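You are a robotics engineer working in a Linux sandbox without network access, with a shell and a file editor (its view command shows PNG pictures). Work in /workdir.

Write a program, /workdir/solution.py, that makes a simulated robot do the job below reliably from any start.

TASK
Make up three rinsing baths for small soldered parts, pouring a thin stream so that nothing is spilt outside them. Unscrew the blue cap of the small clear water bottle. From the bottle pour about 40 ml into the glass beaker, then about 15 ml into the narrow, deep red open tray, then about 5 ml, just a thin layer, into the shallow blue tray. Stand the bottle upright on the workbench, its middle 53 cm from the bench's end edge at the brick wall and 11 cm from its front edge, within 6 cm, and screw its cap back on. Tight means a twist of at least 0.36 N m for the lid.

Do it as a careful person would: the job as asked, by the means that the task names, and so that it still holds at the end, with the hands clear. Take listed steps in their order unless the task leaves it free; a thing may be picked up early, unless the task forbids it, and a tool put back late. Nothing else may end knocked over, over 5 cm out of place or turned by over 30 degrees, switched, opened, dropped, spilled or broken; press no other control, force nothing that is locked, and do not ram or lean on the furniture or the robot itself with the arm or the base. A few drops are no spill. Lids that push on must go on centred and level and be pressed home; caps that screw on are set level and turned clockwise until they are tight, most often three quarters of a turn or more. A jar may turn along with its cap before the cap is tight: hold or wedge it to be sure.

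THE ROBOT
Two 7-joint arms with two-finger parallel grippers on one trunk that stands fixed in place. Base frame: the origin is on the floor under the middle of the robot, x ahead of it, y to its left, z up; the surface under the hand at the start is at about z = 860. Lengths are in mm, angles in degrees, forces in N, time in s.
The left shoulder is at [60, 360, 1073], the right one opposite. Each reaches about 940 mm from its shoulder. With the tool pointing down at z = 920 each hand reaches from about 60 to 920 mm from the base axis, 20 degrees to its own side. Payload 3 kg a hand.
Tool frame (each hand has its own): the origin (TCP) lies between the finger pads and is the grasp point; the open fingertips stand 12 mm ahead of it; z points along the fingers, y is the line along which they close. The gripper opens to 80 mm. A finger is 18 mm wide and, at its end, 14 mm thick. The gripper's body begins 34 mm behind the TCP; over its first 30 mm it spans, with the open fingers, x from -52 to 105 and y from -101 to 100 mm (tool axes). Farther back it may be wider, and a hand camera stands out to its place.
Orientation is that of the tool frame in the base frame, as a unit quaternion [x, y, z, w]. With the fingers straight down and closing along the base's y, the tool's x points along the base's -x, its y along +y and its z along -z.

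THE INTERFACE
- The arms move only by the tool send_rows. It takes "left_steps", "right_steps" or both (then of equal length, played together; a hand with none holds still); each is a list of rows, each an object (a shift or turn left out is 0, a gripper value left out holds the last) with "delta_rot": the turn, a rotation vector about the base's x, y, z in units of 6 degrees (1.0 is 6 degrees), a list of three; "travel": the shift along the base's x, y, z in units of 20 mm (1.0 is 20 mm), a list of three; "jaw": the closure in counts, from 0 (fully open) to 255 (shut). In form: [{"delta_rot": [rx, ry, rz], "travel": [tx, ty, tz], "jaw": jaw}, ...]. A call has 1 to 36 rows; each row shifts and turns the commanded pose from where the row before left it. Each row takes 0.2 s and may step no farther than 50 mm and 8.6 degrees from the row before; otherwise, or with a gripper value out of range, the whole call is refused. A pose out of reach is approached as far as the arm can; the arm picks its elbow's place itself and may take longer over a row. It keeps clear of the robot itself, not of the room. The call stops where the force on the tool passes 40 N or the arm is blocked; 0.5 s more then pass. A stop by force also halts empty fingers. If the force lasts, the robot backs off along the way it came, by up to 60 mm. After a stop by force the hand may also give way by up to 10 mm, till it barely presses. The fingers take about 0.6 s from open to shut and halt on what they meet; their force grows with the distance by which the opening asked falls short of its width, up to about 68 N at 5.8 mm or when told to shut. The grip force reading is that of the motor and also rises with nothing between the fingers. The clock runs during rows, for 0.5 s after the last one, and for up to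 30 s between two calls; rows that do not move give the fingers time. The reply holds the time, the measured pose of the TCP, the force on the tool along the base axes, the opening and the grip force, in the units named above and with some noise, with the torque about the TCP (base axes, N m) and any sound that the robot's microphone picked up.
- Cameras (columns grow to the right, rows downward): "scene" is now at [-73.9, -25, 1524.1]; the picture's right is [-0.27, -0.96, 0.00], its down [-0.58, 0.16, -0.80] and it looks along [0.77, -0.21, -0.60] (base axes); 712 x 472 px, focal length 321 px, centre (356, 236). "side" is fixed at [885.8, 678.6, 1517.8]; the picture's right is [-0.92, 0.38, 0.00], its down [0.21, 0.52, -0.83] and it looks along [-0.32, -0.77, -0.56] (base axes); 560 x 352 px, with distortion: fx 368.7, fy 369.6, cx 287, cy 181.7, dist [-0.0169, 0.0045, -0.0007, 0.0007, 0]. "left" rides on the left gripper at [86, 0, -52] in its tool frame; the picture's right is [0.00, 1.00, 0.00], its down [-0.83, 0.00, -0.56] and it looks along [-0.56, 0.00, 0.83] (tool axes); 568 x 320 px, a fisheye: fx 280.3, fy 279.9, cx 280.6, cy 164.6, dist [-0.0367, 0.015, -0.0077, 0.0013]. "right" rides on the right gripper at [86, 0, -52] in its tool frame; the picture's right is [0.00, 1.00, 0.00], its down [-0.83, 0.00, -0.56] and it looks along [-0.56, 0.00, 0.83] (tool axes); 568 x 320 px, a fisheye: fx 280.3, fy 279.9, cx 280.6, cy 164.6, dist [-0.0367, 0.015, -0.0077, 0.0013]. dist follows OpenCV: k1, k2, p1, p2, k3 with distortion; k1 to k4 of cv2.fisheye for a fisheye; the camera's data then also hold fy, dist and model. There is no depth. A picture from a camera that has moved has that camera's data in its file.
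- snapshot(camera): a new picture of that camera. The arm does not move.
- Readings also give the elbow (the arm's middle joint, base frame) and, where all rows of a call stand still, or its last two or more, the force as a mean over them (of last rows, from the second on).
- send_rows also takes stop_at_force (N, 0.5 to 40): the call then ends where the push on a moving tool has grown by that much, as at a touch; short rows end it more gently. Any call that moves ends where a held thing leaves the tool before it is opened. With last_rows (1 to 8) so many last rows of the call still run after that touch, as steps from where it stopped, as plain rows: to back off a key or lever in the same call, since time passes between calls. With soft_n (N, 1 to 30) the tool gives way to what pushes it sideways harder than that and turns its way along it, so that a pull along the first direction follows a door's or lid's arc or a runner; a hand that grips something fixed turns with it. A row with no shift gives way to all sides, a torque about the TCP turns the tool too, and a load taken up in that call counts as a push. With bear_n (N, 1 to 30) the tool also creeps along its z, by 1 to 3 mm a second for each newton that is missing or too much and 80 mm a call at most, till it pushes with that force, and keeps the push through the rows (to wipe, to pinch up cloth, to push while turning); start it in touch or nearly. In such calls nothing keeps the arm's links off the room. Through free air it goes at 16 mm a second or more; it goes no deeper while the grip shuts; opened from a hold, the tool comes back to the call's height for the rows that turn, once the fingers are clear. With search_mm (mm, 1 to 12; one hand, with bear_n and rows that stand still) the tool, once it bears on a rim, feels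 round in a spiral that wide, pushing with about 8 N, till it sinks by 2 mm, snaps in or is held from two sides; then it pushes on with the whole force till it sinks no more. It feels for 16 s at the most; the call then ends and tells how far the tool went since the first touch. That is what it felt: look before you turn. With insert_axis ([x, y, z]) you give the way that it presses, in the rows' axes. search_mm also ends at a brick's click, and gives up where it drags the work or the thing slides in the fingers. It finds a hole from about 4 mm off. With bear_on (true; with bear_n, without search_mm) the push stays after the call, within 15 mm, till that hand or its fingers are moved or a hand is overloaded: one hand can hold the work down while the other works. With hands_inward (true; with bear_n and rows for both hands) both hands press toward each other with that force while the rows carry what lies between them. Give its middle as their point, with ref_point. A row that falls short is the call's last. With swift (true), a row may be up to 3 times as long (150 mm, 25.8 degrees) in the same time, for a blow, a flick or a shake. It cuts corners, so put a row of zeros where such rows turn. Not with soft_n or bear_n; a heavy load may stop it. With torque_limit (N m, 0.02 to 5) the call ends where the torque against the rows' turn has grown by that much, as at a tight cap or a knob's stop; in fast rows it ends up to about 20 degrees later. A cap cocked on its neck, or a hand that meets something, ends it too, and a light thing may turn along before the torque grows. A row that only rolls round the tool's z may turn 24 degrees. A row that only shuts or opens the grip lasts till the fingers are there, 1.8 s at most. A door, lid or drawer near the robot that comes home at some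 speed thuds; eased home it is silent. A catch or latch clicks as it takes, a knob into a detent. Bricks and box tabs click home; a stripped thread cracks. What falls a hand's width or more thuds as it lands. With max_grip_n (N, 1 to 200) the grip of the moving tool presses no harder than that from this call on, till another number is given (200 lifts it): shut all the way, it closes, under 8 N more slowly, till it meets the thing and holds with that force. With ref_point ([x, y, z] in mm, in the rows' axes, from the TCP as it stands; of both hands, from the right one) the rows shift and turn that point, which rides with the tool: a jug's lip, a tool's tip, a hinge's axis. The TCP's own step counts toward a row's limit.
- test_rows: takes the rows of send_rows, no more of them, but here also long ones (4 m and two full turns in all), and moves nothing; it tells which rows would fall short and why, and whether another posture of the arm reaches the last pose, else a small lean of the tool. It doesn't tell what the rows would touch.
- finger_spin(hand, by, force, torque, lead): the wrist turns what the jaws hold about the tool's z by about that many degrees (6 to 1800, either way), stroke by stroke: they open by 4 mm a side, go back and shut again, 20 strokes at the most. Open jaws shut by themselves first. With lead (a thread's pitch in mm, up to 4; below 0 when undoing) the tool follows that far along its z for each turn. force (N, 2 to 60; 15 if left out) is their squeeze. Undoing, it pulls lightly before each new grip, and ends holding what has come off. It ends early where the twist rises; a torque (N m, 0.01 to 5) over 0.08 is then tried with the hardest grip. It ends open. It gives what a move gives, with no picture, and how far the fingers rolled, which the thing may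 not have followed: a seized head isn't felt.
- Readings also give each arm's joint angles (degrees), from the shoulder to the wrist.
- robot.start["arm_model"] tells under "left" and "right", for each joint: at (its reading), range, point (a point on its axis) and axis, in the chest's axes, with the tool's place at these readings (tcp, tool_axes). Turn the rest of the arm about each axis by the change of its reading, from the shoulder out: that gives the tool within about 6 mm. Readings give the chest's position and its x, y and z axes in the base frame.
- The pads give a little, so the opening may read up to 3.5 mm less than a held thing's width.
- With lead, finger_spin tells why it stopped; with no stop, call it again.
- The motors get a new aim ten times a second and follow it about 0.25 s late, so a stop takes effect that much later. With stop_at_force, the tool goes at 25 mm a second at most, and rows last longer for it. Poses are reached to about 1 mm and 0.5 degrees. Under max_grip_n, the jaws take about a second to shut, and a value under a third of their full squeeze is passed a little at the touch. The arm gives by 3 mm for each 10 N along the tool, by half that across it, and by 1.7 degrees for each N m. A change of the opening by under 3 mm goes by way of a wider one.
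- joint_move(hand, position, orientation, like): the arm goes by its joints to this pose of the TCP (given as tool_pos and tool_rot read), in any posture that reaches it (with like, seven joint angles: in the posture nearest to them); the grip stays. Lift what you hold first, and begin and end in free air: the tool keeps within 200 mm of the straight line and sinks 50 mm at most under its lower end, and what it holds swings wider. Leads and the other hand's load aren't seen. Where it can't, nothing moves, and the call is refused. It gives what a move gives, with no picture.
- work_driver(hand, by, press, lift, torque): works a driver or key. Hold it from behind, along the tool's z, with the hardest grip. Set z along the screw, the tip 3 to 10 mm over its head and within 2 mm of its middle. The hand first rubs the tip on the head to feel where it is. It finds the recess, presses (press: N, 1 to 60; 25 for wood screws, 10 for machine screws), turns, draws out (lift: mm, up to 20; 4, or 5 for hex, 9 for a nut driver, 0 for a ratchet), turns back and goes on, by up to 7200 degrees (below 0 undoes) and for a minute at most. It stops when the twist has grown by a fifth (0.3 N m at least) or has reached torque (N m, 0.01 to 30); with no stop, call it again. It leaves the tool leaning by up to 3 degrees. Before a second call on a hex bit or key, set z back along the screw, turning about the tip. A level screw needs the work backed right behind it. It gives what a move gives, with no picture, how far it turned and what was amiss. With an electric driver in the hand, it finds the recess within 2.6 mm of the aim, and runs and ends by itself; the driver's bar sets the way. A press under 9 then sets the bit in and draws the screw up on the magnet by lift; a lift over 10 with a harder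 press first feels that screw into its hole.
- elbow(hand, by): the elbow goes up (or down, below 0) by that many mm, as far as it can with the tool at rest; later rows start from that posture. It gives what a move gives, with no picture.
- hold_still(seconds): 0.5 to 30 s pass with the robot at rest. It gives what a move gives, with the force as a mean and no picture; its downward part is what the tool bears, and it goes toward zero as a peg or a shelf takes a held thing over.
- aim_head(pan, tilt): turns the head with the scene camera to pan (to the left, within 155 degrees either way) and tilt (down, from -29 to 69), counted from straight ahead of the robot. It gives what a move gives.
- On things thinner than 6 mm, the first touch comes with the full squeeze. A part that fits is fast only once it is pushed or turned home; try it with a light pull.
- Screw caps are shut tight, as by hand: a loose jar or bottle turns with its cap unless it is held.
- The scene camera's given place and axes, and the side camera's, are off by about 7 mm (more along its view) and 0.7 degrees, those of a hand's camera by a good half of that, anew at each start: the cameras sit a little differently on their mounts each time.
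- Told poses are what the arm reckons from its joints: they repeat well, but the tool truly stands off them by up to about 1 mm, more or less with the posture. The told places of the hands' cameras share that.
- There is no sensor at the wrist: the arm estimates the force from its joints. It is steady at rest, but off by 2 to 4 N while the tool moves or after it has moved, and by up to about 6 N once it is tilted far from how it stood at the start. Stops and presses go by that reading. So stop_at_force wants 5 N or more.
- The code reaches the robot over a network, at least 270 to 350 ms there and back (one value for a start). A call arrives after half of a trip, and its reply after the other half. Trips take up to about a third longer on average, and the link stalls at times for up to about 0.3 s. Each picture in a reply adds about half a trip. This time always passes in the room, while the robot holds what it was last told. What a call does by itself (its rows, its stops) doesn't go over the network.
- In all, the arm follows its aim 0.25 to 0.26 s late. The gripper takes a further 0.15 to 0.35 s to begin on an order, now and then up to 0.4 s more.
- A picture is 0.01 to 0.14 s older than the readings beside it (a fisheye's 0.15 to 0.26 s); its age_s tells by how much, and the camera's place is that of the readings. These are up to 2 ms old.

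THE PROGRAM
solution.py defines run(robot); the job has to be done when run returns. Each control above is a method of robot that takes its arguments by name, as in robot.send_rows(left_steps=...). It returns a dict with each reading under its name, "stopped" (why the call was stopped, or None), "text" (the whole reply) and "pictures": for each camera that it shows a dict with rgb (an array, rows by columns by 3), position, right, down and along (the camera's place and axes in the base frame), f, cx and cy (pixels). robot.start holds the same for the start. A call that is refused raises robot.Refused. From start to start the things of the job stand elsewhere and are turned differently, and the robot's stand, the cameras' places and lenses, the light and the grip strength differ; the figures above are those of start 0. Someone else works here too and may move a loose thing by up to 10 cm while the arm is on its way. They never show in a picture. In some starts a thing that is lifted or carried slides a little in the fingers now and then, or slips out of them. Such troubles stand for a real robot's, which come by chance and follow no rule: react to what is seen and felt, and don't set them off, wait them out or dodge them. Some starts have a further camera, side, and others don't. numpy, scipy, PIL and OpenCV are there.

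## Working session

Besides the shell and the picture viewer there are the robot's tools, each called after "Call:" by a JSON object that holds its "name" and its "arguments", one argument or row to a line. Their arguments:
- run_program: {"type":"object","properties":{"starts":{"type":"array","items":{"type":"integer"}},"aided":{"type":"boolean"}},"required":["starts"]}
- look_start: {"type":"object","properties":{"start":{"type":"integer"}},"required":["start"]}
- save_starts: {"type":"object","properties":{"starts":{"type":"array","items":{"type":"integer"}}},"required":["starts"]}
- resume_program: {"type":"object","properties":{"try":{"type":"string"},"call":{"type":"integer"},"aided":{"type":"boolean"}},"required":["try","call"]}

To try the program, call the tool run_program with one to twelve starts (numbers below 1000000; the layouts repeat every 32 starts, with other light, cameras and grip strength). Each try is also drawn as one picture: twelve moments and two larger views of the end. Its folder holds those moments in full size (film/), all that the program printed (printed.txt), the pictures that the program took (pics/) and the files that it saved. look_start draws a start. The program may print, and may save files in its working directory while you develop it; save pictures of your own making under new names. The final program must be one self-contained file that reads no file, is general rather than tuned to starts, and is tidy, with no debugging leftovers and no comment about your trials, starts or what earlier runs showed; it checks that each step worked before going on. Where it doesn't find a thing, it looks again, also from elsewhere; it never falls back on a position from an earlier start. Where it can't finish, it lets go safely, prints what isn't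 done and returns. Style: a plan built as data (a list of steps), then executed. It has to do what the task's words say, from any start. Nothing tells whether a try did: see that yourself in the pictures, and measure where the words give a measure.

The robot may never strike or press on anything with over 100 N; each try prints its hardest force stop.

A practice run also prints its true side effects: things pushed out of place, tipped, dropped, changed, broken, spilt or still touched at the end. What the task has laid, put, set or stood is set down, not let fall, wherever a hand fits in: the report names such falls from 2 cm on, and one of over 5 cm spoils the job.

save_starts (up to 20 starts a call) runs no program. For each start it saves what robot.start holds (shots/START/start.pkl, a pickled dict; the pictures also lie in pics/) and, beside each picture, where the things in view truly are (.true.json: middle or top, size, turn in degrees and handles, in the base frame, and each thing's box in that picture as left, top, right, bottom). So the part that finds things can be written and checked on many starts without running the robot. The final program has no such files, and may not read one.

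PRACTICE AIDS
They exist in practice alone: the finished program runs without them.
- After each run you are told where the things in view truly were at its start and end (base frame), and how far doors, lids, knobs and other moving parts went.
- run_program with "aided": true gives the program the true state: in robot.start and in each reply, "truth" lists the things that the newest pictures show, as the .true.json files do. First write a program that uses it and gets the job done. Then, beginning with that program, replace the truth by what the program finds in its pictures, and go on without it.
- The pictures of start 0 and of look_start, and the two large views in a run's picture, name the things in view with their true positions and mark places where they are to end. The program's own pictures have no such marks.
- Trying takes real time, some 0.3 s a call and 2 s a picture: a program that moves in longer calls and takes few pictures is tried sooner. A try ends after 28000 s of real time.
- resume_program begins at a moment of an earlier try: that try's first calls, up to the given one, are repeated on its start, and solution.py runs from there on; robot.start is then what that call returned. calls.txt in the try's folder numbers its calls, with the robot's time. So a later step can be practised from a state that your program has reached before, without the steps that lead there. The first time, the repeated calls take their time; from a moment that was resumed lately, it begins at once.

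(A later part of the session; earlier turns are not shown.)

```bash
cd /workdir && cat src/p1_core.py
```

```text
"""Makes up three rinsing baths from a small water bottle, with two arms and their hand cameras.

One hand holds the bottle on the bench while the other works the cap. Each bath is poured in short,
thin streams, and what has gone into it is read off the water's level in the upright bottle.
The steps are listed in PLAN, at the end.
"""
import contextlib
import copy
import math
from collections import Counter, namedtuple
from functools import cached_property

import cv2
import numpy as np
from scipy import ndimage
from scipy.optimize import least_squares
from scipy.spatial.transform import Rotation, Slerp

# ---------------------------------------------------------------- geometry (mm, degrees)

BENCH_Z = 860.0
UP = np.array([0.0, 0.0, 1.0])
LEVEL = np.array([[0.0, 0, 1], [0, -1, 0], [1, 0, 0]])   # fingers ahead, camera on top


class Failed(Exception):
    """A step cannot be finished."""


def unit(v):
    v = np.asarray(v, float)
    return v / np.linalg.norm(v, axis=-1, keepdims=True)


def turn(axis, degrees):
    return Rotation.from_rotvec(unit(axis) * degrees, degrees=True).as_matrix()


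def yaw(degrees):
    return turn(UP, degrees)


def pitch(degrees):
    return turn([0, 1, 0], degrees)


def heading(v):
    return math.degrees(math.atan2(v[1], v[0]))


def wrap(degrees, period=360.0):
    return (degrees + period / 2) % period - period / 2


def on_bench(xy, height=0.0):
    return np.array([xy[0], xy[1], BENCH_Z + height])


def rotation_between(a, b):
    return Rotation.from_matrix(b @ a.T).as_rotvec(degrees=True)


def circle(radius, z=0.0, n=48):
    a = np.linspace(0, 2 * np.pi, n, endpoint=False)
    return np.stack([radius * np.cos(a), radius * np.sin(a), np.full(n, float(z))], -1)


def drum(radius, bottom, top, n=48):
    return np.vstack([circle(radius, bottom, n), circle(radius, top, n)])


def grid(*axes):
    return np.stack(np.meshgrid(*axes, indexing="ij"), -1)


class Pose:
    """Where the tool is and how it is turned: by heading, tilt and roll from LEVEL.

    Tilt 90 points the fingers down. The heading is not wrapped, so it also tells which way
    round the wrist has to go."""

    def __init__(self, place, heading, tilt, roll=0.0):
        self.place = np.asarray(place, float)
        self.angles = np.array([heading, tilt, roll], float)

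    @cached_property
    def rot(self):
        return Rotation.from_euler("ZYZ", self.angles, degrees=True).as_matrix() @ LEVEL

    @property
    def height(self):
        return self.place[2] - BENCH_Z

    def shifted(self, by):
        return Pose(self.place + by, *self.angles)

    def backed(self, mm):
        return self.shifted(-mm * self.rot[:, 2])

    def at_height(self, height):
        return Pose(on_bench(self.place, height), *self.angles)

    def raised_to(self, height):
        return self.at_height(max(height, self.height))

    def turned(self, degrees):
        return Pose(self.place, *(self.angles + (degrees, 0, 0)))

    def carry(self, points):
        """Points of the tool frame in the base frame."""
        return self.place + points @ self.rot.T

    def steps_to(self, other, degrees, mm=np.inf):
        count = math.ceil(max(np.abs(other.angles - self.angles).max() / degrees,
                              np.linalg.norm(other.place - self.place) / mm, 1e-6))
        return [Pose(self.place + s * (other.place - self.place),
                     *(self.angles + s * (other.angles - self.angles)))
                for s in np.arange(1, count + 1) / count]


def in_steps(poses, degrees, mm=np.inf):
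    """The poses after the first, with more of them where they are far apart."""
    return [step for a, b in zip(poses, poses[1:]) for step in a.steps_to(b, degrees, mm)]


def resample(frames, mm, degrees):
    """Frames (place, rot) along a path, at most mm and degrees apart, in pieces of one call each."""
    places = np.array([place for place, _ in frames], float)
    turns = Rotation.from_matrix([rot for _, rot in frames])
    steps = np.maximum(np.linalg.norm(np.diff(places, axis=0), axis=1) / mm,
                       np.degrees((turns[1:] * turns[:-1].inv()).magnitude()) / degrees)
    along = np.r_[0.0, np.cumsum(steps + 1e-6)]
    between = Slerp(along, turns)
    count = math.ceil(along[-1] / 32)
    length = along[-1] / count
    rows = np.arange(math.ceil(length) + (2 if length > 1 else 0))
    speed = np.minimum(1.0, np.minimum(rows + 1, len(rows) - rows) / 3)
    pieces = []
    for k in range(count):
        s = np.minimum((k + np.cumsum(speed) / speed.sum()) * length, along[-1])
        xyz = np.stack([np.interp(s, along, c) for c in places.T], -1)
        pieces.append(list(zip(xyz, between(s).as_matrix())))
    return pieces


# ---------------------------------------------------------------- the robot

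class Link:
    """The robot's controls, and the newest value of each reading."""

    def __init__(self, robot):
        self.robot = robot
        self.now = dict(robot.start)

    def call(self, control, **arguments):
        try:
            reply = getattr(self.robot, control)(**arguments)
        except self.robot.Refused as refusal:
            raise Failed(f"{control} was refused: {refusal}") from refusal
        self.now.update(reply)
        return reply

    def wait(self, seconds):
        self.call("hold_still", seconds=seconds)


class Arm:
    """One arm: its readings, its moves and its camera."""

    def __init__(self, link, name):
        self.link, self.name = link, name
        self.side = 1 if name == "left" else -1
        self.shoulder = np.array(link.now["chest position"]) + link.now["arm_model"][name]["point"][0]
        self.rest = Pose((430, 460 * self.side, 1230), 90 * self.side, 90)
        self.aside = Pose((600, 500 * self.side, 1130), 46 * self.side, 0)    # with the bottle in the hand
        self.aim = self.frame                                  # what the rows start from
        self.at = Pose(self.aim[0], 180 * self.side, 90)       # what the plans start from
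        self.mount = np.zeros(4)

    def reading(self, what):
        return np.array(self.link.now[f"{self.name}_{what}"], float)

    @property
    def frame(self):
        return self.reading("tool_pos"), Rotation.from_quat(self.reading("tool_rot")).as_matrix()

    @property
    def height(self):
        return self.frame[0][2] - BENCH_Z

    @property
    def tilt(self):
        return math.degrees(math.acos(np.clip(self.frame[1][2, 0], -1, 1)))

    @property
    def opening(self):
        return float(self.reading("grip_width"))

    def holds(self, width):
        return abs(self.opening - width) < 3

    def bearing(self, point):
        return heading(np.asarray(point)[:2] - self.shoulder[:2])

    def slack(self, pose):
        """About how many mm of reach the arm has left in this pose."""
        wrist = pose.backed(210).place - self.shoulder
        return 715 + 90 * np.linalg.norm(np.cross(unit(wrist), pose.rot[:, 2])) - np.linalg.norm(wrist)

    def route(self, poses, degrees):
        """The way through these poses in small steps, drawn in wherever it would swing out of reach."""
        steps = []
        for start, end in zip((self.at,) + poses, poses):
            wanted = min(25, self.slack(start), self.slack(end))
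            for step in start.steps_to(end, degrees):
                inward = -yaw(self.bearing(step.place))[:, 0]
                steps.append(step.shifted(1.1 * max(wanted - self.slack(step), 0) * inward))
        return steps

    def rows(self, frames):
        return [{"travel": ((b[0] - a[0]) / 20).tolist(),
                 "delta_rot": (rotation_between(a[1], b[1]) / 6).tolist()}
                for a, b in zip([self.aim] + frames, frames)]

    def can_follow(self, *poses):
        rows = self.rows([(p.place, p.rot) for p in self.route(poses, 20)])
        reply = self.link.call("test_rows", **{f"{self.name}_steps": rows})
        return not any("fall short" in key for key in reply)

    def send(self, frames, opening=None, **options):
        """One call through these frames, the jaws going first. Returns why it stopped, or None."""
        rows = self.rows(frames)
        if opening is not None:
            rows.insert(0, {"jaw": int(round(255 * (1 - opening / 80)))})
        stopped = self.link.call("send_rows", **{f"{self.name}_steps": rows}, **options)["stopped"]
        if stopped or "bear_n" in options:
            self.aim = self.frame
        elif frames:
            self.aim = frames[-1]
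            if not self.is_near(self.aim, 12, 5):
                self.aim, stopped = self.frame, "it fell short"
        return stopped

    def follow(self, *poses, mm=45.0, degrees=8.0, opening=None, **options):
        """Goes along a path. Returns why it was stopped, or None."""
        path = self.route(poses, 5)
        for piece in resample([self.aim] + [(p.place, p.rot) for p in path], mm, degrees):
            stopped = self.send(piece, opening, **options)
            opening = None
            if stopped:
                self.take_stock(*path)
                return stopped
        self.at = poses[-1]
        return None

    def take_stock(self, *path):
        """Goes on from where the tool has got to."""
        place, rot = self.aim = self.frame
        nearest = min((self.at,) + path, key=lambda p: np.linalg.norm(p.rot - rot))
        self.at = Pose(place, *nearest.angles).turned(rotation_between(nearest.rot, rot)[2])

    def is_near(self, frame, mm, degrees):
        place, rot = self.frame
        off, turned = place - frame[0], rotation_between(rot, frame[1])
        return np.linalg.norm(off) < mm and np.linalg.norm(turned) < degrees

    def go(self, *poses, **options):
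        """Goes along a path through free air, and has to arrive."""
        stopped = self.follow(*poses, **options)
        if stopped:
            raise Failed(f"the {self.name} arm was stopped on its way: {stopped}")
        if not self.is_near(self.aim, 1.5, 0.6):
            self.aim = self.frame

    def settle(self, pose, mm=1.0, degrees=0.5):
        """Comes closely to a pose that is near."""
        self.at = pose
        for _ in range(3):
            if self.is_near((pose.place, pose.rot), mm, degrees):
                return
            place, rot = self.frame
            self.aim = (pose.place + 0.75 * (place - pose.place), rot)
            self.go(pose, mm=8, degrees=3)

    def square_up(self):
        """Turns the upper arm back where it has crept round, the tool staying at its place in free air."""
        joints = self.reading("joint angles")
        if abs(joints[2]) > 20:
            like = joints + joints[2] * np.array([1, 0, -1, 0, 0, 0, 0])
            place, rot = self.aim
            with contextlib.suppress(Failed):
                self.link.call("joint_move", hand=self.name, like=like.tolist(), position=place.tolist(),
                               orientation=Rotation.from_matrix(rot).as_quat().tolist())

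    def lower(self, mm, force=6.0):
        """Goes down till something bears, by so many mm at most. Tells whether it did."""
        return bool(self.follow(self.at.shifted(-mm * UP), mm=3, stop_at_force=force))

    def open(self, opening=80.0):
        self.send([], opening)

    def grip(self, force):
        self.send([], 0.0, max_grip_n=force)
        return self.opening

    def look(self):
        return View(self.link.call("snapshot", camera=self.name)["pictures"][self.name], self.mount)
```

```bash
cd /workdir && cat src/p2_vision.py
```

```text
# ---------------------------------------------------------------- pictures

CAMERA_PLACE = np.array([86.3, 0.0, -52.3])      # in the tool frame
CAMERA_AXES = np.array([[0, 1, 0], [-0.82686, 0, -0.56241], [-0.56241, 0, 0.82686]])


class View:
    """A picture from a hand's fisheye camera, and where that camera and its tool stood."""

    def __init__(self, picture, mount=(0.0, 0.0, 0.0, 0.0)):
        self.picture = picture
        told = np.array([picture["right"], picture["down"], picture["along"]], float)
        self.place = np.array(picture["position"], float) + np.asarray(mount[:3]) @ told
        self.axes = turn(UP, mount[3]) @ told
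        rot = Rotation.from_matrix(told.T @ CAMERA_AXES).as_matrix()
        self.tool = (picture["position"] - rot @ CAMERA_PLACE, rot)
        self.focal = np.array([picture["f"], picture["fy"]], float)
        self.centre = np.array([picture["cx"], picture["cy"]], float)
        self.lens = np.r_[np.array(picture["dist"][:4])[::-1], 1.0]
        self.size = np.array(picture["rgb"].shape[1::-1])
        self.hidden = np.zeros(self.size[::-1], np.uint8)

    @cached_property
    def rgb(self):
        """The picture, with the colour cast of its bright parts taken out."""
        rgb = self.picture["rgb"].astype(np.float32)
        top = rgb.max(-1)
        pale = (top > 0.5 * np.percentile(top, 90)) & (top < 250) & (rgb.min(-1) > 0.72 * top)
        if pale.sum() < 500:
            return rgb
        cast = np.median(rgb[pale] / top[pale, None], axis=0)
        return rgb * (cast.mean() / cast).astype(np.float32)

    @cached_property
    def light(self):
        return np.log(self.picture["rgb"].astype(np.float32).mean(-1) + 10)

    def tint(self, colour, blur=0.6):
        """How red or blue each pixel is, whatever its brightness: 0 for grey."""
        rgb = cv2.GaussianBlur(self.rgb, (0, 0), blur)
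        return excess(rgb, colour) / (rgb.sum(-1) + 40)

    def pixels(self, points):
        seen = (np.asarray(points, float) - self.place) @ self.axes.T
        off = np.hypot(seen[..., 0], seen[..., 1]) + 1e-9
        angle = np.arctan2(off, seen[..., 2])
        scale = angle * np.polyval(self.lens, np.minimum(angle, 1.2) ** 2) / off
        return seen[..., :2] * scale[..., None] * self.focal + self.centre

    def rays(self, pixels):
        flat = (np.asarray(pixels, float) - self.centre) / self.focal
        off = np.linalg.norm(flat, axis=-1, keepdims=True) + 1e-9
        angle = off
        for _ in range(6):
            angle = off / np.polyval(self.lens, angle ** 2)
        return np.concatenate([flat * np.sin(angle) / off, np.cos(angle)], -1) @ self.axes

    def meet(self, ray, height):
        """Where a ray from the camera is this high over the bench."""
        return self.place + ray * (BENCH_Z + height - self.place[2]) / ray[2]

    def holds(self, pixels, margin=2):
        inside = ((pixels >= margin) & (pixels < self.size - 1 - margin)).all(-1)
        inside &= np.linalg.norm((pixels - self.centre) / self.focal, axis=-1) < 1.0
        return inside & (sample(self.hidden, pixels) == 0)

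    def outline(self, points):
        return cv2.convexHull(self.pixels(points).astype(np.float32))[:, 0]

    def without(self, *bodies):
        """The same view, less what these convex bodies (points in the tool frame) cover."""
        view, (place, rot) = copy.copy(self), self.tool
        view.hidden = self.hidden.copy()
        for body in bodies:
            cv2.fillConvexPoly(view.hidden, self.outline(place + body @ rot.T).round().astype(np.int32), 1)
        return view

    def sample(self, image, points):
        return sample(image, self.pixels(points))


def sample(image, pixels):
    values = ndimage.map_coordinates(image, pixels.reshape(-1, 2).T[::-1], order=1, mode="nearest")
    return values.reshape(pixels.shape[:-1])


def peak(values):
    """The place of the greatest value, to a fraction of a step."""
    i = int(np.clip(np.argmax(values), 1, len(values) - 2))
    before, here, after = values[i - 1:i + 2]
    return i + float(np.clip(0.5 * (after - before) / max(2 * here - before - after, 1e-9), -1, 1))


# ---------------------------------------------------------------- a hand's camera on its mount

PAD_HALF, PAD_TIP, PAD_ROOT, PAD_THICK = 9.0, 10.2, -4.5, 9.0


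def pad_edges(opening):
    """Points on the outline of the two dark finger pads, and their outward ways (tool frame)."""
    points, outward = [], []
    for side in (-1, 1):
        inner, outer = side * opening / 2, side * (opening / 2 + PAD_THICK)
        for s in np.linspace(0.2, 0.8, 7):
            y, z = inner + s * (outer - inner), PAD_ROOT + s * (PAD_TIP - PAD_ROOT)
            points += [(PAD_HALF, y, PAD_TIP), (-PAD_HALF, y, PAD_ROOT), (PAD_HALF, outer, z)]
            outward += [(0, 0, 1), (0, 0, -1), (0, side, 0)]
    return np.array(points), np.array(outward, float)


def find_mount(pictures, opening=80.0):
    """How the camera sits off its told place (shift and roll), from the pads in its pictures, or None."""
    told = View(pictures[-1])
    place, rot = told.tool
    light = cv2.GaussianBlur(np.max([View(picture).light for picture in pictures], axis=0), (0, 0), 0.8)
    points, outward = pad_edges(opening)
    points, outward = place + points @ rot.T, outward @ rot.T

    def outline(mount):
        view = View(pictures[-1], mount)
        at = view.pixels(points)
        return at, unit(view.pixels(points + outward) - at)

    best, out = (-np.inf, None), outline(np.zeros(4))[1]
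    for depth in np.arange(-21, 22, 1.5):
        shifts = grid(np.arange(-17, 17.1, 0.5), np.arange(-17, 17.1, 0.5), [depth]).reshape(-1, 3)
        at = told.pixels(points - (shifts @ told.axes)[:, None])
        inside, outside = sample(light, at - 2 * out), sample(light, at + 2 * out)
        score = np.clip(outside - inside, -0.3, 0.5).mean(1) - inside[:, 2::3].mean(1) / 6
        best = max(best, (score.max(), shifts[score.argmax()]), key=lambda item: item[0])
    mount = np.r_[best[1], 0]
    offsets = np.arange(-3, 3.1, 0.5)
    for _ in range(3):
        at, out = outline(mount)
        seen = at[:, 1] < len(light) - 4
        across = sample(np.exp(light), at[:, None] + offsets[:, None] * out[:, None])
        edge = at + out * np.array([[offsets[0] + 0.5 * peak(np.gradient(a))] for a in across])
        fit = least_squares(lambda m: np.r_[((outline(m)[0] - edge) * out).sum(1) * seen, 2 * m[3]], mount,
                            loss="soft_l1", f_scale=0.4)
        mount = fit.x
    worst_edge = np.median(np.abs(fit.fun[:-1]).reshape(2, -1, 3), axis=1).max()
    return mount if worst_edge < 0.9 else None


# ---------------------------------------------------------------- the bench

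class Bench:
    """The bench top's frame: depth from its front edge, and distance from its end at the wall."""

    def __init__(self, corner, angle):
        self.corner, self.angle = np.asarray(corner, float), angle
        self.axes = yaw(angle)[:2, :2]

    def point(self, local, height=0.0):
        xy = self.corner + np.asarray(local, float) @ self.axes.T
        return np.concatenate([xy, np.full(xy.shape[:-1] + (1,), BENCH_Z + height)], -1)

    def local(self, points):
        return (np.asarray(points, float)[..., :2] - self.corner) @ self.axes


def edge_points(view, lines):
    """Where each line of points first passes from the dark beyond the bench on to its white top."""
    pixels = view.pixels(lines)
    grey = sample(view.rgb.min(-1), pixels)
    seen = view.holds(pixels)
    white = np.percentile(grey[seen], 85) if seen.any() else 255
    found = []
    for line, values, ok in zip(lines, grey, seen):
        run = np.convolve((values > 0.62 * white) & ok, np.ones(20), "valid") == 20
        i = int(run.argmax())
        if run.any() and i > 16 and ok[i - 16] and values[i - 16:i - 8].min() < 0.55 * white:
            top = np.median(values[i + 8:i + 20])
            found.append(line[i + int(np.argmax(values[i:] > 0.87 * top)) - 1, :2])
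    return np.reshape(found, (-1, 2))


def front_edge(view):
    """Slope and offset (x against y) of the bench's front edge, or None."""
    lines = Bench((0, 0), 0).point(grid(np.arange(-500, 600, 15), np.arange(350, 900, 2))[..., ::-1])
    x, y = edge_points(view, lines).T
    if len(x) < 20:
        return None
    fit = least_squares(lambda p: p[0] * y + p[1] - x, (0.0, np.median(x)), loss="cauchy",
                        f_scale=2, x_scale=(0.01, 1))
    return fit.x if (np.abs(fit.fun) < 5).sum() >= 20 else None


def end_edge(view, bench):
    """How far along the front edge the bench ends, or None."""
    lines = bench.point(grid(np.arange(130, 400, 8), np.arange(-850, -100, 2)))
    ends = bench.local(edge_points(view, lines))[:, 1]
    agree = np.abs(ends[:, None] - ends) < 6
    if len(ends) == 0 or agree.sum(1).max() < 10:
        return None
    return float(np.median(ends[agree[agree.sum(1).argmax()]]))


def find_bench(views):
    lines = [line for line in map(front_edge, views) if line is not None]
    if not lines:
        return None
    slope, offset = np.mean(lines, axis=0)
    bench = Bench((offset, 0), -math.degrees(math.atan(slope)))
    ends = [end for end in (end_edge(view, bench) for view in views) if end is not None]
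    if not ends:
        return None
    end = np.mean([end for end in ends if end < min(ends) + 25])
    return Bench(bench.point((0, end))[:2], bench.angle)


# ---------------------------------------------------------------- the things

def block(length, width, height):
    return np.array([(x * length / 2, y * width / 2, z * height)
                     for x in (-1, 1) for y in (-1, 1) for z in (0, 1)])


RING_Z, LIP_Z, CAP_Z = 131.3, 148.0, 135.0      # over the bottle's foot
BEAKER_RADIUS, BEAKER_HEIGHT = 35.0, 95.0
RING_CORE, RING_TUBE, INNER_RADIUS = 13.65, 1.0, 26.5
RING = drum(RING_CORE + RING_TUBE, -0.7, 0.7)
CAP = np.vstack([drum(15.2, 1.0, 15.0), drum(14.4, 0.0, 16.0)])

Shape = namedtuple("Shape", "colour points turns")
SHAPES = {
    "red tray": Shape("red", block(50, 34, 20), True),
    "blue tray": Shape("blue", block(60, 50, 8), True),
    "capped bottle": Shape("blue", np.vstack([CAP + CAP_Z * UP, RING + RING_Z * UP]), False),
    "open bottle": Shape("blue", RING + RING_Z * UP, False),
    "cap": Shape("blue", CAP, False),
}
Sighting = namedtuple("Sighting", "xy angle doubt")


class Patch:
    """A coloured patch in a picture, held as how far its outline reaches in each direction."""

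    ways = circle(1.0, n=36)[:, :2]

    def __init__(self, view, outline):
        self.view = view
        self.whole = bool(view.holds(outline).all())
        rays = view.rays(outline)
        self.ray = unit(rays.mean(0))
        sideways = unit(np.cross(self.ray, view.axes[1]))
        self.axes = np.array([sideways, np.cross(self.ray, sideways), self.ray])
        self.reach = self.support(view.place + rays)

    def support(self, points):
        seen = (points - self.view.place) @ self.axes.T
        return ((seen[:, :2] / np.maximum(seen[:, 2:], 1e-3)) @ self.ways.T).max(0)

    def facing(self, direction, degrees):
        """Which of the directions lie within so many degrees of this one in space."""
        return self.ways @ unit(self.axes[:2] @ direction) > math.cos(math.radians(degrees))

    def misfit(self, points):
        """By how many pixels a body's outline differs from the patch's, in each direction."""
        return (self.support(points) - self.reach) * self.view.focal[0]


def excess(rgb, colour):
    """By how much red or blue outweighs the other colours."""
    r, g, b = np.moveaxis(rgb, -1, 0)
    return b - r if colour == "blue" else r - np.maximum(g, b)


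def patches(view, colour):
    rgb = cv2.GaussianBlur(view.rgb, (0, 0), 0.6)
    labels, _ = ndimage.label(view.tint(colour) > 0.09)
    for i, box in enumerate(ndimage.find_objects(labels), 1):
        box = tuple(slice(max(s.start - 4, 0), s.stop + 4) for s in box)
        mine = labels[box] == i
        if mine.sum() < 40:
            continue
        amount = excess(rgb[box], colour)
        full = ndimage.maximum_filter(np.where(mine, amount, 0), 7)
        share = np.where(ndimage.binary_dilation(mine, iterations=3), amount / (full + 1e-9), 0)
        fine = cv2.resize(share, None, fx=4, fy=4, interpolation=cv2.INTER_LINEAR)
        dots = cv2.findNonZero((fine > 0.5).astype(np.uint8))
        yield Patch(view, (cv2.convexHull(dots)[:, 0] - 1.5) / 4 + (box[1].start, box[0].start))


def fit_shape(patch, name):
    """Where the thing stands if this patch is its outline, or None if it cannot be."""
    shape, view = SHAPES[name], patch.view
    height = shape.points[:, 2].mean()
    if not patch.whole or patch.ray[2] > -0.15:
        return None
    start = view.meet(patch.ray, height)
    pixel = np.linalg.norm(start - view.place) / view.focal[0]
    used = patch.facing(-UP, 115) if name == "open bottle" else slice(None)

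    def misfit(p):
        return patch.misfit(shape.points @ yaw(p[2]).T + on_bench(p[:2]))[used] + p[3]

    if abs(misfit((*start[:2], 0, 0)).mean()) * pixel > 8:
        return None
    fits = [least_squares(misfit, (*start[:2], angle, 0), loss="soft_l1", f_scale=0.7)
            for angle in ((0, 45, 90, 135) if shape.turns else (0,))]
    fit = min(fits, key=lambda f: f.cost)
    rough, swollen = np.sqrt(np.mean(fit.fun ** 2)) * pixel, abs(fit.x[3] + 1.3) * pixel
    if rough > 0.6 + 0.5 * pixel or swollen > 1.2 + 1.3 * pixel:
        return None
    middle = on_bench(fit.x[:2], height) + circle(4.0)
    if name == "open bottle" and np.median(view.sample(view.tint(shape.colour), middle)) > 0.06:
        return None
    return Sighting(fit.x[:2], wrap(fit.x[2], 180), (pixel + rough) / -patch.ray[2])


def rim_share(view, centre):
    """How much of the beaker's rim shows as a thin dark line, if that is its centre."""
    rings = centre + (BEAKER_RADIUS + np.arange(-4.5, 4.6, 0.5))[:, None, None] * circle(1.0, n=72)
    light = ndimage.gaussian_filter1d(view.sample(view.light, rings), 0.7, axis=1, mode="wrap")
    dark = np.minimum(light[:3].mean(0), light[-3:].mean(0)) - light[7:12].min(0) > 0.04
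    return (dark & view.holds(view.pixels(rings[9]))).mean()


def find_beaker(view, bench, zone):
    """The beaker's thin dark rim, as the best circle of its size at its height."""
    reach = int(BEAKER_RADIUS) + 8
    local = grid(np.arange(zone[0] - reach, zone[1] + reach), np.arange(zone[2] - reach, zone[3] + reach))
    pixels = view.pixels(bench.point(local, BEAKER_HEIGHT))
    seen = view.holds(pixels).astype(np.float32)
    light = sample(view.light, pixels)
    uu, vv, uv = (ndimage.gaussian_filter(light, 1.5, order) for order in ((2, 0), (0, 2), (1, 1)))
    weight = seen / (np.sqrt(uu ** 2 + vv ** 2 + 2 * uv ** 2) + 0.004)
    du, dv = np.moveaxis(grid(np.arange(-reach, reach + 1.0), np.arange(-reach, reach + 1.0)), -1, 0)
    radius = np.hypot(du, dv) + 1e-9
    rim = np.exp(-0.5 * ((radius - BEAKER_RADIUS) / 0.9) ** 2)
    rim = rim / rim.sum() / radius ** 2
    score = sum(cv2.filter2D((part * weight).astype(np.float32), -1, (rim * way).astype(np.float32))
                for part, way in ((uu, du * du), (vv, dv * dv), (uv, 2 * du * dv)))
    score = score[reach:-reach, reach:-reach]
    tops = sorted(np.argwhere(score == ndimage.maximum_filter(score, 15)), key=lambda top: -score[tuple(top)])
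    centres = [bench.point((zone[0] + i, zone[2] + j), BEAKER_HEIGHT) for i, j in tops[:5]]
    share, centre = max(((rim_share(view, centre), centre) for centre in centres), key=lambda item: item[0])
    way = centre - view.place
    if share < 0.62:
        return None
    return Sighting(centre[:2], 0.0, way @ way / view.focal[0] / -way[2] / share ** 2)


def find_thing(view, name, bench, zone, known=None):
    """The best sighting of a thing within a zone (depth from, to; distance from, to), or None.

    One at the thing's known place goes before any other."""
    if name == "beaker":
        return find_beaker(view, bench, zone)
    found = []
    for form in ("capped bottle", "open bottle") if name == "bottle" else (name,):
        for patch in patches(view, SHAPES[form].colour):
            depth, distance = bench.local(view.meet(patch.ray, SHAPES[form].points[:, 2].mean()))
            if zone[0] <= depth <= zone[1] and zone[2] <= distance <= zone[3]:
                found.append(fit_shape(patch, form))
    found = list(filter(None, found))
    in_place = [sighting for sighting in found if known and np.linalg.norm(sighting.xy - known.xy) < 15]
    return min(in_place or found, key=lambda sighting: sighting.doubt, default=None)


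def shows_bath(view, name, sighting, ring):
    """Whether a bath is at its place, as seen through the neck of the bottle (ring: tool frame)."""
    if name == "beaker":
        centres = sighting.xy + grid(np.arange(-4, 5, 2), np.arange(-4, 5, 2)).reshape(-1, 2)
        return max(rim_share(view, on_bench(xy, BEAKER_HEIGHT)) for xy in centres) > 0.43
    shape, middle = SHAPES[name], on_bench(sighting.xy)
    corners = view.outline(middle + shape.points @ yaw(sighting.angle).T)
    sides = np.roll(corners, -1, axis=0) - corners
    edge = np.vstack([corner + np.outer(np.arange(3, length - 3, 4) / length, side)
                      for corner, side, length in zip(corners, sides, np.linalg.norm(sides, axis=1))])
    outward = unit(np.gradient(edge, axis=0))[:, ::-1] * (1, -1)
    hoop = ring + circle(RING_CORE) @ LEVEL
    view = view.without(*(point + 2.0 * np.vstack([np.eye(3), -np.eye(3)]) for point in hoop))
    shifts = grid(np.arange(-90, 91, 3), np.arange(-90, 91, 3)).reshape(-1, 1, 2)
    inside, outside = edge - 3 * outward + shifts, edge + 4 * outward + shifts
    tint = view.tint(shape.colour, 1.5)
    steps = np.clip((sample(tint, inside) - sample(tint, outside)) / 0.02, -1, 1)
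    score = (steps * (view.holds(inside) & view.holds(outside))).mean(1)
    pixel = np.linalg.norm(middle - view.place) / view.focal[0]
    in_place = np.linalg.norm(shifts[:, 0], axis=1) * pixel < 7
    return score[in_place].max() > max(score.max() - 0.08, 0.35)


def find_ring(view, near, axis, spread, standing=False):
    """Where the blue ring on the bottle's neck is, within spread of near, or None.

    The ring of a standing bottle is looked for at the height of near alone."""
    toward = unit(np.cross(np.cross(axis, view.place - near), axis))
    radial = Rotation.from_rotvec(np.outer(np.linspace(-72, 72, 25), axis), degrees=True).apply(toward)
    pixel = np.linalg.norm(near - view.place) / view.focal[0]
    across = np.arange(-spread, spread + pixel, min(2 * pixel, 0.7)) / pixel
    if standing:
        ways, shifts = np.eye(3)[:2], grid(across, [0.0])
        depths = np.outer(across * pixel, toward)
    else:
        ways, shifts = np.eye(3), grid(across, across)
        count = 2 * math.ceil(spread / (60 * pixel ** 2)) + 1
        depths = np.outer(np.linspace(-spread, spread, count), unit(near - view.place))
    shifts = shifts.reshape(-1, 1, 2)

    def outline(offset, beyond=0.0):
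        core = near + offset + RING_CORE * radial
        outward = unit(np.cross(core - view.place, np.cross(axis, radial)))
        return view.pixels(core + (RING_TUBE + beyond) * outward)

    tint = view.tint("blue", 1.0)
    best = (-np.inf, None)
    for depth in depths:
        inside, *outside = (sample(tint, outline(depth, beyond) + shifts)
                            for beyond in (-0.7, 0.5 + 1.5 * pixel, 3.0, 4.5))
        score = np.clip(inside - np.maximum(np.max(outside, axis=0), 0), -0.1, 0.2).mean(1)
        best = max(best, (score.max(), outline(depth) + shifts[score.argmax()]), key=lambda item: item[0])
    if best[0] < 0.04:
        return None
    fit = least_squares(lambda p: (outline(p @ ways) - best[1]).ravel(), np.zeros(len(ways)))
    offsets = np.arange(-3, 3.1, 0.25)
    channels = cv2.split(cv2.GaussianBlur(view.rgb, (0, 0), 0.7))
    for _ in range(3):
        at = outline(fit.x @ ways)
        out = unit(outline(fit.x @ ways, 1.0) - at)
        colours = np.array([sample(c, at[:, None] + offsets[:, None] * out[:, None]) for c in channels])
        steep = np.linalg.norm(ndimage.gaussian_filter1d(colours, 2, order=1, mode="nearest"), axis=0)
        steep *= np.gradient(colours[2] - colours[0], axis=1) < 0
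        edge = at + out * np.array([[offsets[0] + 0.25 * peak(row)] for row in steep])
        fit = least_squares(lambda p: ((outline(p @ ways) - edge) * out).sum(1), fit.x,
                            loss="cauchy", f_scale=0.3)
    sharp = np.median(np.abs(fit.fun)) < (0.9 if standing and best[0] > 0.1 else 0.45)
    return near + fit.x @ ways if sharp else None


def find_neck(view, xy, spread=13.0):
    """The standing bottle near xy, by its ring alone, or None."""
    near = on_bench(xy, RING_Z)
    way = near - view.place
    if unit(way)[2] > -0.2 or not view.holds(view.pixels(near), 20):
        return None
    ring = find_ring(view, near, UP, spread, standing=True)
    return None if ring is None else Sighting(ring[:2], 0.0, way @ way / view.focal[0] / -way[2])


def shows_cap(view, ring, over):
    """Whether the held bottle's cap is seen so many mm over its ring (tool frame)."""
    place, rot = view.tool
    spots = circle(14.8, over) @ LEVEL
    spots = ring + spots[spots[:, 2] < -12]
    return np.median(view.sample(view.tint("blue"), place + spots @ rot.T)) > 0.12


def cap_pixels(view):
    """Which pixels the cap between the fingers covers."""
    place, rot = view.tool
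    pixels = grid(*map(np.arange, view.size)).swapaxes(0, 1)
    near = np.linalg.norm(pixels - view.pixels(place + 7 * rot[:, 2]), axis=-1) < 48
    return ndimage.binary_erosion(near & (view.tint("blue") > 0.12))


def find_level(view, ring, axis, lowest, highest):
    """How high the water stands in the held bottle, from its edge on the far wall, or None.

    The edge is told by the water's green tinge, and then placed by its step in brightness."""
    away = unit(np.cross(np.cross(axis, ring - view.place), axis))
    angles = np.radians(np.arange(-50, 51))
    around = Rotation.from_rotvec(np.outer(angles, axis)).apply(away)
    wall = ring + INNER_RADIUS * (around - np.outer(around[:, 2] / axis[2], axis))

    def unrolled(image, heights, slant=0.0):
        below_ring = heights[:, None] + slant * np.sin(angles) - RING_Z
        return view.sample(image, wall + below_ring[..., None] * axis)

    heights = np.arange(lowest - 3, highest + 3, 0.2)
    green = unrolled(np.log((view.rgb[..., 1] + 10) / (view.rgb[..., 0] + 10)), heights)
    steps = -ndimage.gaussian_filter(green, (4, 2), order=(1, 0))
    coloured = np.abs(ndimage.gaussian_filter(green, 2) - np.median(green)) > 0.2
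    steps[ndimage.maximum_filter(coloured, (25, 9))] = 0
    middle = np.sort(steps[15:-15], axis=1)[:, 15:-25].mean(1)
    if middle.max() < 0.0012 or middle.argmax() in (0, len(middle) - 1):
        return None
    rough = heights[15] + 0.2 * peak(middle)
    heights, grey, profiles = rough + np.arange(-4, 4.1, 0.2), view.rgb.mean(-1), []
    for slant in np.arange(-3, 3.1, 0.25):
        steps = ndimage.gaussian_filter(unrolled(grey, heights, slant), 2, order=(1, 0))[11:-11]
        profiles.append((steps / (np.abs(steps).max(0) + 0.3)).mean(1))
    sharpest = max(profiles, key=np.max)
    return heights[11] + 0.2 * peak(sharpest) if sharpest.max() > 0.4 else rough
```

```bash
cd /workdir && cat src/p3_plan.py; cat build.py; cat dev/tail.py
```

```text
# ---------------------------------------------------------------- room for the hands

class Solid:
    """A box with rounded corners that stands on the bench."""

    def __init__(self, xy, angle, length, width, height, radius=0.0):
        self.xy, self.axes = np.asarray(xy)[:2], yaw(angle)[:2, :2]
        self.half = np.array([length, width]) / 2 - radius
        self.top, self.radius = BENCH_Z + height, radius

    def gap(self, points):
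        points = points[points[:, 2] < self.top + AMPLE]
        local = np.abs((points[:, :2] - self.xy) @ self.axes) - self.half
        beside = np.linalg.norm(np.maximum(local, 0), axis=1) - self.radius
        return np.hypot(np.maximum(beside, 0), np.maximum(points[:, 2] - self.top, 0)).min(initial=AMPLE)


def shell(*spans):
    """Points on the faces of a box."""
    points = grid(*(np.linspace(a, b, 2 + (b - a) // 18) for a, b in spans)).reshape(-1, 3)
    return points[(points[..., None] == np.array(spans)).any((1, 2))]


SCANT, AMPLE = 7.0, 30.0                       # the least room that will do, and plenty of it
HAND = np.vstack([shell((-10, 10), (-62, -40), (-34, 12)), shell((-10, 10), (40, 62), (-34, 12)),
                  shell((-52, 52), (-101, 101), (-110, -34)), shell((52, 105), (-25, 25), (-80, -34)),
                  *(circle(50, z, 20) for z in range(-260, -110, 20))])
BOTTLE = np.vstack([circle(np.interp(z, (105, 129), (28, 13)), z, 16)
                    for z in (0, 21, 42, 63, 84, 105, 117, 131, 148)])
SIZES = {"beaker": (80, 80, 95, 40), "red tray": (50, 34, 20), "blue tray": (60, 50, 8),
         "bottle": (56, 56, 151, 28), "cap": (30, 30, 16, 15)}
KEEP_OUT = [                                   # depth from, to; distance from, to; height
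    (-150, 60, 84, 176, 90), (-85, 15, 55, 208, 135), (-55, 75, 50, 210, 25),      # the vice
    (265, 485, 205, 375, 20), (280, 420, 400, 510, 28), (275, 330, 575, 650, 4),   # tools and parts
    (400, 480, 560, 760, 35), (360, 480, 790, 930, 200), (300, 480, 1030, 1600, 60),
    (480, 900, -300, 1600, 300),                                                   # the back
]
WORK_ZONE = (15, 410, 15, 1100)
GOAL, GOAL_RADIUS = np.array([110.0, 530.0]), 60.0

GRIP_HEIGHT, CAP_GRIP, TRAVEL = 63.0, 15.5, 215.0   # of the tool: on the bottle, on the cap, on its way
Choice = namedtuple("Choice", "merit pose")


def best_of(choices):
    return max(choices, key=lambda choice: choice.merit, default=Choice(-np.inf, None))


def before(grasp):
    """Where the way in to a grasp on the bottle's side begins."""
    return grasp.backed(95).raised_to(105)


def above_bottle(xy, grasp_heading, turned=0.0, raised=0.0):
    """The left hand on the cap, clear of the right one that holds the bottle."""
    return Pose(on_bench(xy, CAP_Z + CAP_GRIP + raised), grasp_heading + 180 + turned, 90)


class Workplace:
    """What is known of the bench and the things on it, and where there is room."""

    def __init__(self, bench):
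        self.bench = bench
        self.things = {}

    def solids(self, but=None):
        fixed = [Solid(self.bench.point(((a + b) / 2, (c + d) / 2)), self.bench.angle, b - a, d - c, top)
                 for a, b, c, d, top in KEEP_OUT]
        return fixed + [Solid(seen.xy, seen.angle, *SIZES[name])
                        for name, seen in self.things.items() if name != but]

    def room(self, points, but=None, holder=None):
        """How near these points come to anything, also to the hand that holds the standing bottle."""
        solids = self.solids(but)
        if holder:
            solids.append(Solid(holder.at.backed(110).place, holder.at.angles[0], 160, 202, 168, 20))
        return min(solid.gap(points) for solid in solids)

    def side_grasp(self, arm, xy, liked=31):
        """The best pose for taking or standing the bottle there, turned outward about as liked."""
        solids, choices = self.solids("bottle"), []
        for outward in range(25, 90, 6):
            pose = Pose(on_bench(xy, GRIP_HEIGHT), arm.bearing(xy) + arm.side * outward, 0)
            points = np.vstack([p.carry(HAND) for p in [pose] + pose.steps_to(before(pose), 90, 35)])
            room = min(arm.slack(pose), *(solid.gap(points) for solid in solids))
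            if room > SCANT:
                choices.append(Choice(room - 0.15 * abs(outward - liked), pose))
        return best_of(choices)

    def top_grasp(self, arm, name, xy, height, holder):
        """The best pose for taking a thing, or putting it down, from above."""
        poses = [Pose(on_bench(xy, height), arm.side * turned, 90) for turned in range(60, 241, 20)]
        rooms = [min(arm.slack(p.shifted(50 * UP)), self.room(p.carry(HAND), name, holder)) for p in poses]
        return best_of(Choice(room - 0.03 * abs(abs(pose.angles[0]) - 180), pose)
                       for pose, room in zip(poses, rooms) if room > SCANT)

    def spot(self, around, radii, merit):
        """The best place near a point of the bench, within the first of the radii that has one."""
        for radius in radii:
            offsets = sorted(grid(np.arange(-4, 5), np.arange(-4, 5)).reshape(-1, 2), key=np.linalg.norm)
            best, place = -np.inf, None
            for offset in offsets:
                cost, local = 3 * np.linalg.norm(offset), around + offset * radius / 4
                if np.linalg.norm(offset) > 4 or AMPLE - cost < best:
                    break
                if local[0] >= 60:
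                    xy = self.bench.point(local)[:2]
                    best, place = max((best, place), (merit(xy) - cost, xy), key=lambda item: item[0])
            if place is not None:
                return place
        raise Failed("there is no free place on the bench")

    def bottle_spot(self, arms, capper, radii=(160, 260)):
        """A place near the goal where these arms can take the bottle, and the capper gets at its top."""
        def merit(xy):
            room = min(self.room(on_bench(xy) + BOTTLE, "bottle"),
                       capper.slack(above_bottle(xy, 0, raised=45)))
            if room < SCANT:
                return -np.inf
            return min(room, *(self.side_grasp(arm, xy).merit for arm in arms))
        return self.spot(GOAL, radii, merit)

    def cap_spot(self, arm, holder):
        """A place for the cap that is out of the way of the pouring."""
        def merit(xy):
            apart = min(np.linalg.norm(xy - seen.xy) for name, seen in self.things.items() if name != "cap")
            return min(self.top_grasp(arm, "cap", xy, CAP_GRIP, holder).merit, (apart - 60) / 4)
        return self.spot(np.array([70.0, 850.0]), (200, 320), merit)

    def gauge_poses(self, arm):
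        """Poses in which the held bottle's water is seen against bare bench, the best first."""
        choices = []
        for local in grid((10, -30, 50), GOAL[1] + arm.side * np.arange(60, 330, 40)).reshape(-1, 2):
            place = self.bench.point(local, TRAVEL)
            pose = Pose(place, arm.bearing(place) + 31 * arm.side, 0)
            behind = on_bench(pose.backed(-200).place) + np.vstack([circle(r, n=16) for r in (10, 40)])
            choices.append(Choice(self.room(behind, "bottle") - 0.02 * abs(place[0] - 620)
                                  - 0.02 * abs(place[1] - 170 * arm.side), pose))
        return [choice.pose for choice in sorted(choices, key=lambda choice: -choice.merit)]


# ---------------------------------------------------------------- pouring

KEPT_LEVEL, ML_PER_DEGREE = 91.5, 8.65   # what the bottle keeps lying level, and less for each degree more
DRAIN_TIME, ROW_TIME = 3.4, 0.2          # s: in which the excess runs off, and of one row
ML_PER_MM, EMPTY_LEVEL = 2.206, 1.75
READABLE = (37.5, 82.0)                  # the levels that the holding hand's camera sees
MOUTH_RADIUS = 11.5
CHECK_TILT = 65.0                        # at which the last look before a pour is taken
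MOST_ROWS = 27                           # of steady stream in one call

# amount and tolerance in ml, flow in ml/s; the lip is held so many mm over the bench and before the middle
Bath = namedtuple("Bath", "name amount tolerance flow lip_height lead")


def tilt_keeping(volume):
    return 90 + (KEPT_LEVEL - volume) / ML_PER_DEGREE


class Readiness:
    """How many ml fuller than it is the bottle behaves in one grip, and how sure that is."""

    JERK, DRIFT, GAUGE = 1.4, 0.8, 0.3   # ml of doubt: from the arm's tilt, from pour to pour, in a reading

    def __init__(self):
        self.extra, self.doubt = 0.0, 3.5

    @staticmethod
    def share(amount, flow):
        """How much of an error in the extra shows in a pour."""
        return -math.expm1(-(amount / flow + 0.3) / DRAIN_TIME)

    def safe_amount(self, missing, bath):
        """The most that can be asked of one pour with little risk of too much."""
        scatter = self.share(missing, bath.flow) * math.hypot(self.doubt, self.JERK)
        return min(missing - max(2 * scatter - bath.tolerance, 0), MOST_ROWS * ROW_TIME * bath.flow)

    def learn(self, asked, poured, flow):
        share = self.share(asked, flow)
        gain = share * self.doubt ** 2 / (share ** 2 * (self.doubt ** 2 + self.JERK ** 2) + self.GAUGE ** 2)
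        self.extra += gain * (poured - asked)
        self.doubt = math.hypot(self.doubt * math.sqrt(1 - gain * share), self.DRIFT)


def tipping(volume, amount, flow):
    """Tilts, row by row, that start a stream, keep it at this flow till so much has run out, and end it."""
    rows = max(round(amount / flow / ROW_TIME), 1)
    excess = amount / rows / -math.expm1(-ROW_TIME / DRAIN_TIME)
    steady = tilt_keeping(volume - excess - amount / rows * np.arange(rows))
    return np.r_[steady[0] - (4.5, 3, 1.5), steady, steady[-1] - (1.5, 3, 5, 7, 8.5, 9)]


class Spout:
    """The held bottle with its lip over a bath, at any tilt."""

    def __init__(self, arm, ring, bath, xy, volume, outward, roll):
        self.arm, self.roll = arm, roll
        self.heading = arm.bearing(xy) + arm.side * outward
        self.high_heading = arm.bearing(xy) + arm.side * max(outward, 40)     # keeps the wrist bent
        self.foot = ring - (RING_Z, 0, 0)
        self.xy = xy - bath.lead * yaw(self.heading)[:2, 0]
        self.onset = tilt_keeping(volume)
        self.height = max(bath.lip_height, 25 + LIP_Z * math.cos(math.radians(self.onset)))

    def with_lip(self, place, heading, tilt, roll):
        pose = Pose((0, 0, 0), heading, tilt, roll)
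        lip = pose.carry(self.foot + (LIP_Z, 0, 0)) + MOUTH_RADIUS * yaw(heading) @ pitch(tilt)[:, 0]
        return pose.shifted(place - lip)

    def pose(self, tilt):
        """With the lip as low as the bottle's foot allows."""
        rise = 200 * max(math.cos(math.radians(tilt)) - math.cos(math.radians(self.onset)), 0)
        return self.with_lip(on_bench(self.xy, self.height + rise), self.heading, tilt, self.roll)

    def high(self, back=0.0, aside=0.0):
        place = on_bench(self.xy, 255) + yaw(self.high_heading) @ (-back, aside, 0)
        return self.with_lip(place, self.high_heading, 50, 0)

    def lookouts(self):
        """Poses from which the bath is seen beside the bottle."""
        pairs = [(self.high(back, -aside), self.high(back, aside)) for back, aside in ((70, 125), (130, 200))]
        return [pose for pair in pairs for pose in sorted(pair, key=self.arm.slack, reverse=True)]

    def way_down(self):
        return [self.high()] + [self.pose(tilt) for tilt in (CHECK_TILT, self.onset - 2.5, self.onset + 5)]

    def swept(self):
        """Points of the hand and the bottle on the way down."""
        body = np.vstack([HAND, self.foot + BOTTLE @ LEVEL])
        return np.vstack([pose.carry(body) for pose in in_steps(self.way_down(), 8, 40)])
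#!/usr/bin/env python3
"""build.py final | build.py dev 0-3,7-10 [state.pkl ...] [extra.py] [a=ATTEMPTS]"""
import sys,os,base64,pickle
src=''.join(open('src/'+f).read() for f in sorted(os.listdir('src')) if f.endswith('.py'))
if sys.argv[1]=='dev':
    steps=[i for r in sys.argv[2].split(',') for i in range(int(r.split('-')[0]),int(r.split('-')[-1])+1)]; st=[]; ex='_EXTRA = None\n'; att=3
    for f in sys.argv[3:]:
        if f.endswith('.pkl'): st.append(base64.b64encode(open(f,'rb').read()).decode()); print(f,'resume at call',pickle.load(open(f,'rb'))['n'])
        elif f.startswith('a='): att=int(f[2:])
        else: ex=open(f).read()
    src+=open('dev/tail.py').read()+'_STEPS = %r\n_ATTEMPTS = %d\n_STATE = %r\n'%(steps,att,st)+ex
open('solution.py','w').write(src); compile(src,'solution.py','exec')


# ================================================================ DEV LOGGING (not in the final file)
import pickle, base64, time as _time
_N = [0]; _J = [None]
def _r(a, n=1): return np.round(np.asarray(a, float), n).tolist()
def _log(*a):
    with open('log.txt', 'a') as f: print('%4d %6.1f' % (_N[0], _J[0].link.now['time_s']), *a, file=f)
def _say(*a):
    _log(*a); print('%d|%d' % (_N[0], _J[0].link.now['time_s']), *a)
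_call = Link.call
def _logged_call(self, control, **kw):
    r = _call(self, control, **kw); _N[0] += 1
    h = 'left' if 'left_steps' in kw else 'right' if 'right_steps' in kw else None
    if control == 'send_rows':
        _log(h[0], len(kw[h + '_steps']), {k: v for k, v in kw.items() if 'steps' not in k} or '', _r(r[h + '_tool_pos']), 'F', r[h + '_wrist_force'], 'M', r[h + '_moment'],
             'w', r[h + '_grip_width'], r[h + '_grasp_force'], 'J', _r(r[h + '_joint angles'], 0), r['stopped'] or '', [(k, r[k]) for k in r if 'sound' in k or 'heard' in k or 'search' in k] or '')
    elif control == 'joint_move': _log(kw['hand'][0], 0, 'joint_move', _r(r[kw['hand'] + '_tool_pos']), 'F  J', _r(r[kw['hand'] + '_joint angles'], 0), r['stopped'] or '')
    else: _log(control, kw.get('camera', ''), [k for k in r if 'short' in k] or '')
    return r
Link.call = _logged_call
def _wrap(owner, name, show, loud=False):
    f = getattr(owner, name) if owner else globals()[name]
    def g(*a, **k):
        r = f(*a, **k); (_say if loud else _log)('  ' + name, show(r, *a)); return r
    setattr(owner, name, g) if owner else globals().__setitem__(name, g)
_s = lambda s: s and (_r(s.xy), round(s.angle), round(float(s.doubt), 1))
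_wrap(None, 'find_mount', lambda r, *a: r if r is None else _r(r))
_wrap(None, 'find_bench', lambda r, *a: r and (_r(r.corner), round(r.angle, 2)))
_wrap(None, 'find_thing', lambda r, v, n, *a: (n, _s(r)))
_wrap(None, 'find_neck', lambda r, *a: _s(r))
_wrap(None, 'find_ring', lambda r, v, *a: r if r is None else (_r(r), _r((r - v.tool[0]) @ v.tool[1], 2)))
_wrap(None, 'find_level', lambda r, *a: r and (round(r, 2), round((r - EMPTY_LEVEL) * ML_PER_MM, 1)))
_wrap(None, 'shows_bath', lambda r, *a: r); _wrap(None, 'shows_cap', lambda r, *a: r)
_wrap(Job, 'feasible', lambda r, *a: (r.arm.name, round(r.heading), r.roll, round(r.height)))
_stream = Job.stream
def _logged_stream(self, spout, amount, flow):
    v = self.volume; tips = []; send = self.holder.send
    def spy(frames, *a, **k):
        r = send(frames, *a, **k)
        tips.append((self.link.now['time_s'], self.holder.tilt, [math.degrees(math.acos(f[1][2, 0])) for f in frames])); return r
    self.holder.send = spy
    try: _stream(self, spout, amount, flow)
    finally: del self.holder.send
    R = self.readiness
    pickle.dump(dict(v=v, amount=amount, flow=flow, lean=self.lean, ready=(R.extra, R.doubt), tips=tips, ring=self.ring), open('pour%d.pkl' % _N[0], 'wb'))
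    _say('  pour %.1f-%.1f ready %.1f/%.1f' % (v, amount, R.extra, R.doubt))
Job.stream = _logged_stream
_wrap(Job, 'gauge', lambda r, j: '%.1f shift %s' % (j.volume, _r(SIGHT @ (j.ring - j.gripped), 2)), True)
for _n in ('search', 'fetch', 'regrip'): _wrap(Job, _n, lambda r, j, *a: a, True)
def _state(job):
    P = lambda p: (p.place, p.angles)
    return dict(n=_N[0], arms=[(a.aim, P(a.at), a.at is a.rest, a.mount) for a in job.arms], holder=job.holder and job.holder.name,
                bench=job.place and (job.place.bench.corner, job.place.bench.angle), things=job.place and {k: tuple(v) for k, v in job.place.things.items()},
                gauge_poses=[P(p) for p in job.gauge_poses], model=job.link.robot.start.get('arm_model'),
                ready=vars(job.readiness).copy(), plain={k: v for k, v in vars(job).items() if k not in ('readiness', 'link', 'left', 'right', 'arms', 'place', 'holder', 'gauge_poses', 'gauge_offset')}, offs=[job.gauge_offset[a] for a in job.arms])
def _restore(robot, st):
    robot.start.setdefault('arm_model', st['model']); robot.start.setdefault('chest position', [0, 0, 1072.8])
    job = Job(robot); _N[0] = st['n']
    for a, (aim, at, rest, mount) in zip(job.arms, st['arms']): a.aim, a.at, a.mount = aim, a.rest if rest else Pose(at[0], *at[1]), mount
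    job.holder = st['holder'] and getattr(job, st['holder'])
    job.place = Workplace(Bench(*st['bench'])); job.place.things = {k: Sighting(*v) for k, v in st['things'].items()}
    job.gauge_poses = [Pose(p, *a) for p, a in st['gauge_poses']]; vars(job).update(st['plain']); job.gauge_offset = dict(zip(job.arms, st.get('offs', (0, 0))))
    job.readiness = Readiness(); vars(job.readiness).update(st.get('ready', {}))
    return job
_run = run; _Job = Job
def run(robot):
    global ATTEMPTS, PLAN, Job
    ATTEMPTS = _ATTEMPTS
    sts = [pickle.loads(base64.b64decode(s)) for s in _STATE]
    off = lambda st: sum(np.linalg.norm(np.array(robot.start[h + '_tool_pos']) - a[0][0]) for h, a in zip(('left', 'right'), st['arms']))
    st0 = min(sts, key=off) if sts else None
    job = _restore(robot, st0) if st0 else Job(robot)
    _J[0] = job; t0 = _time.time(); marks = []
    if _EXTRA: return _EXTRA(job)
    def logged(index, step):
        def action(job, *a):
            st = _state(job); st['model'] = st['model'] or st0['model']
            pickle.dump(st, open('state%d.pkl' % index, 'wb'))
            _log('STEP', index, step.words); marks.append('%d:%d/%ds' % (index, _N[0], job.link.now['time_s']))
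            step.action(job, *a)
            if index == 0: _log('bench', _r(job.place.bench.corner), round(job.place.bench.angle, 1), {k: _s(v) for k, v in job.place.things.items()})
        return step._replace(action=action)
    PLAN = [logged(i, PLAN[i]) for i in _STEPS]; Job = lambda robot: job
    try: _run(robot)
    finally: print(' '.join(marks), 'end %d/%ds real %ds' % (_N[0], job.link.now['time_s'], _time.time() - t0))
```

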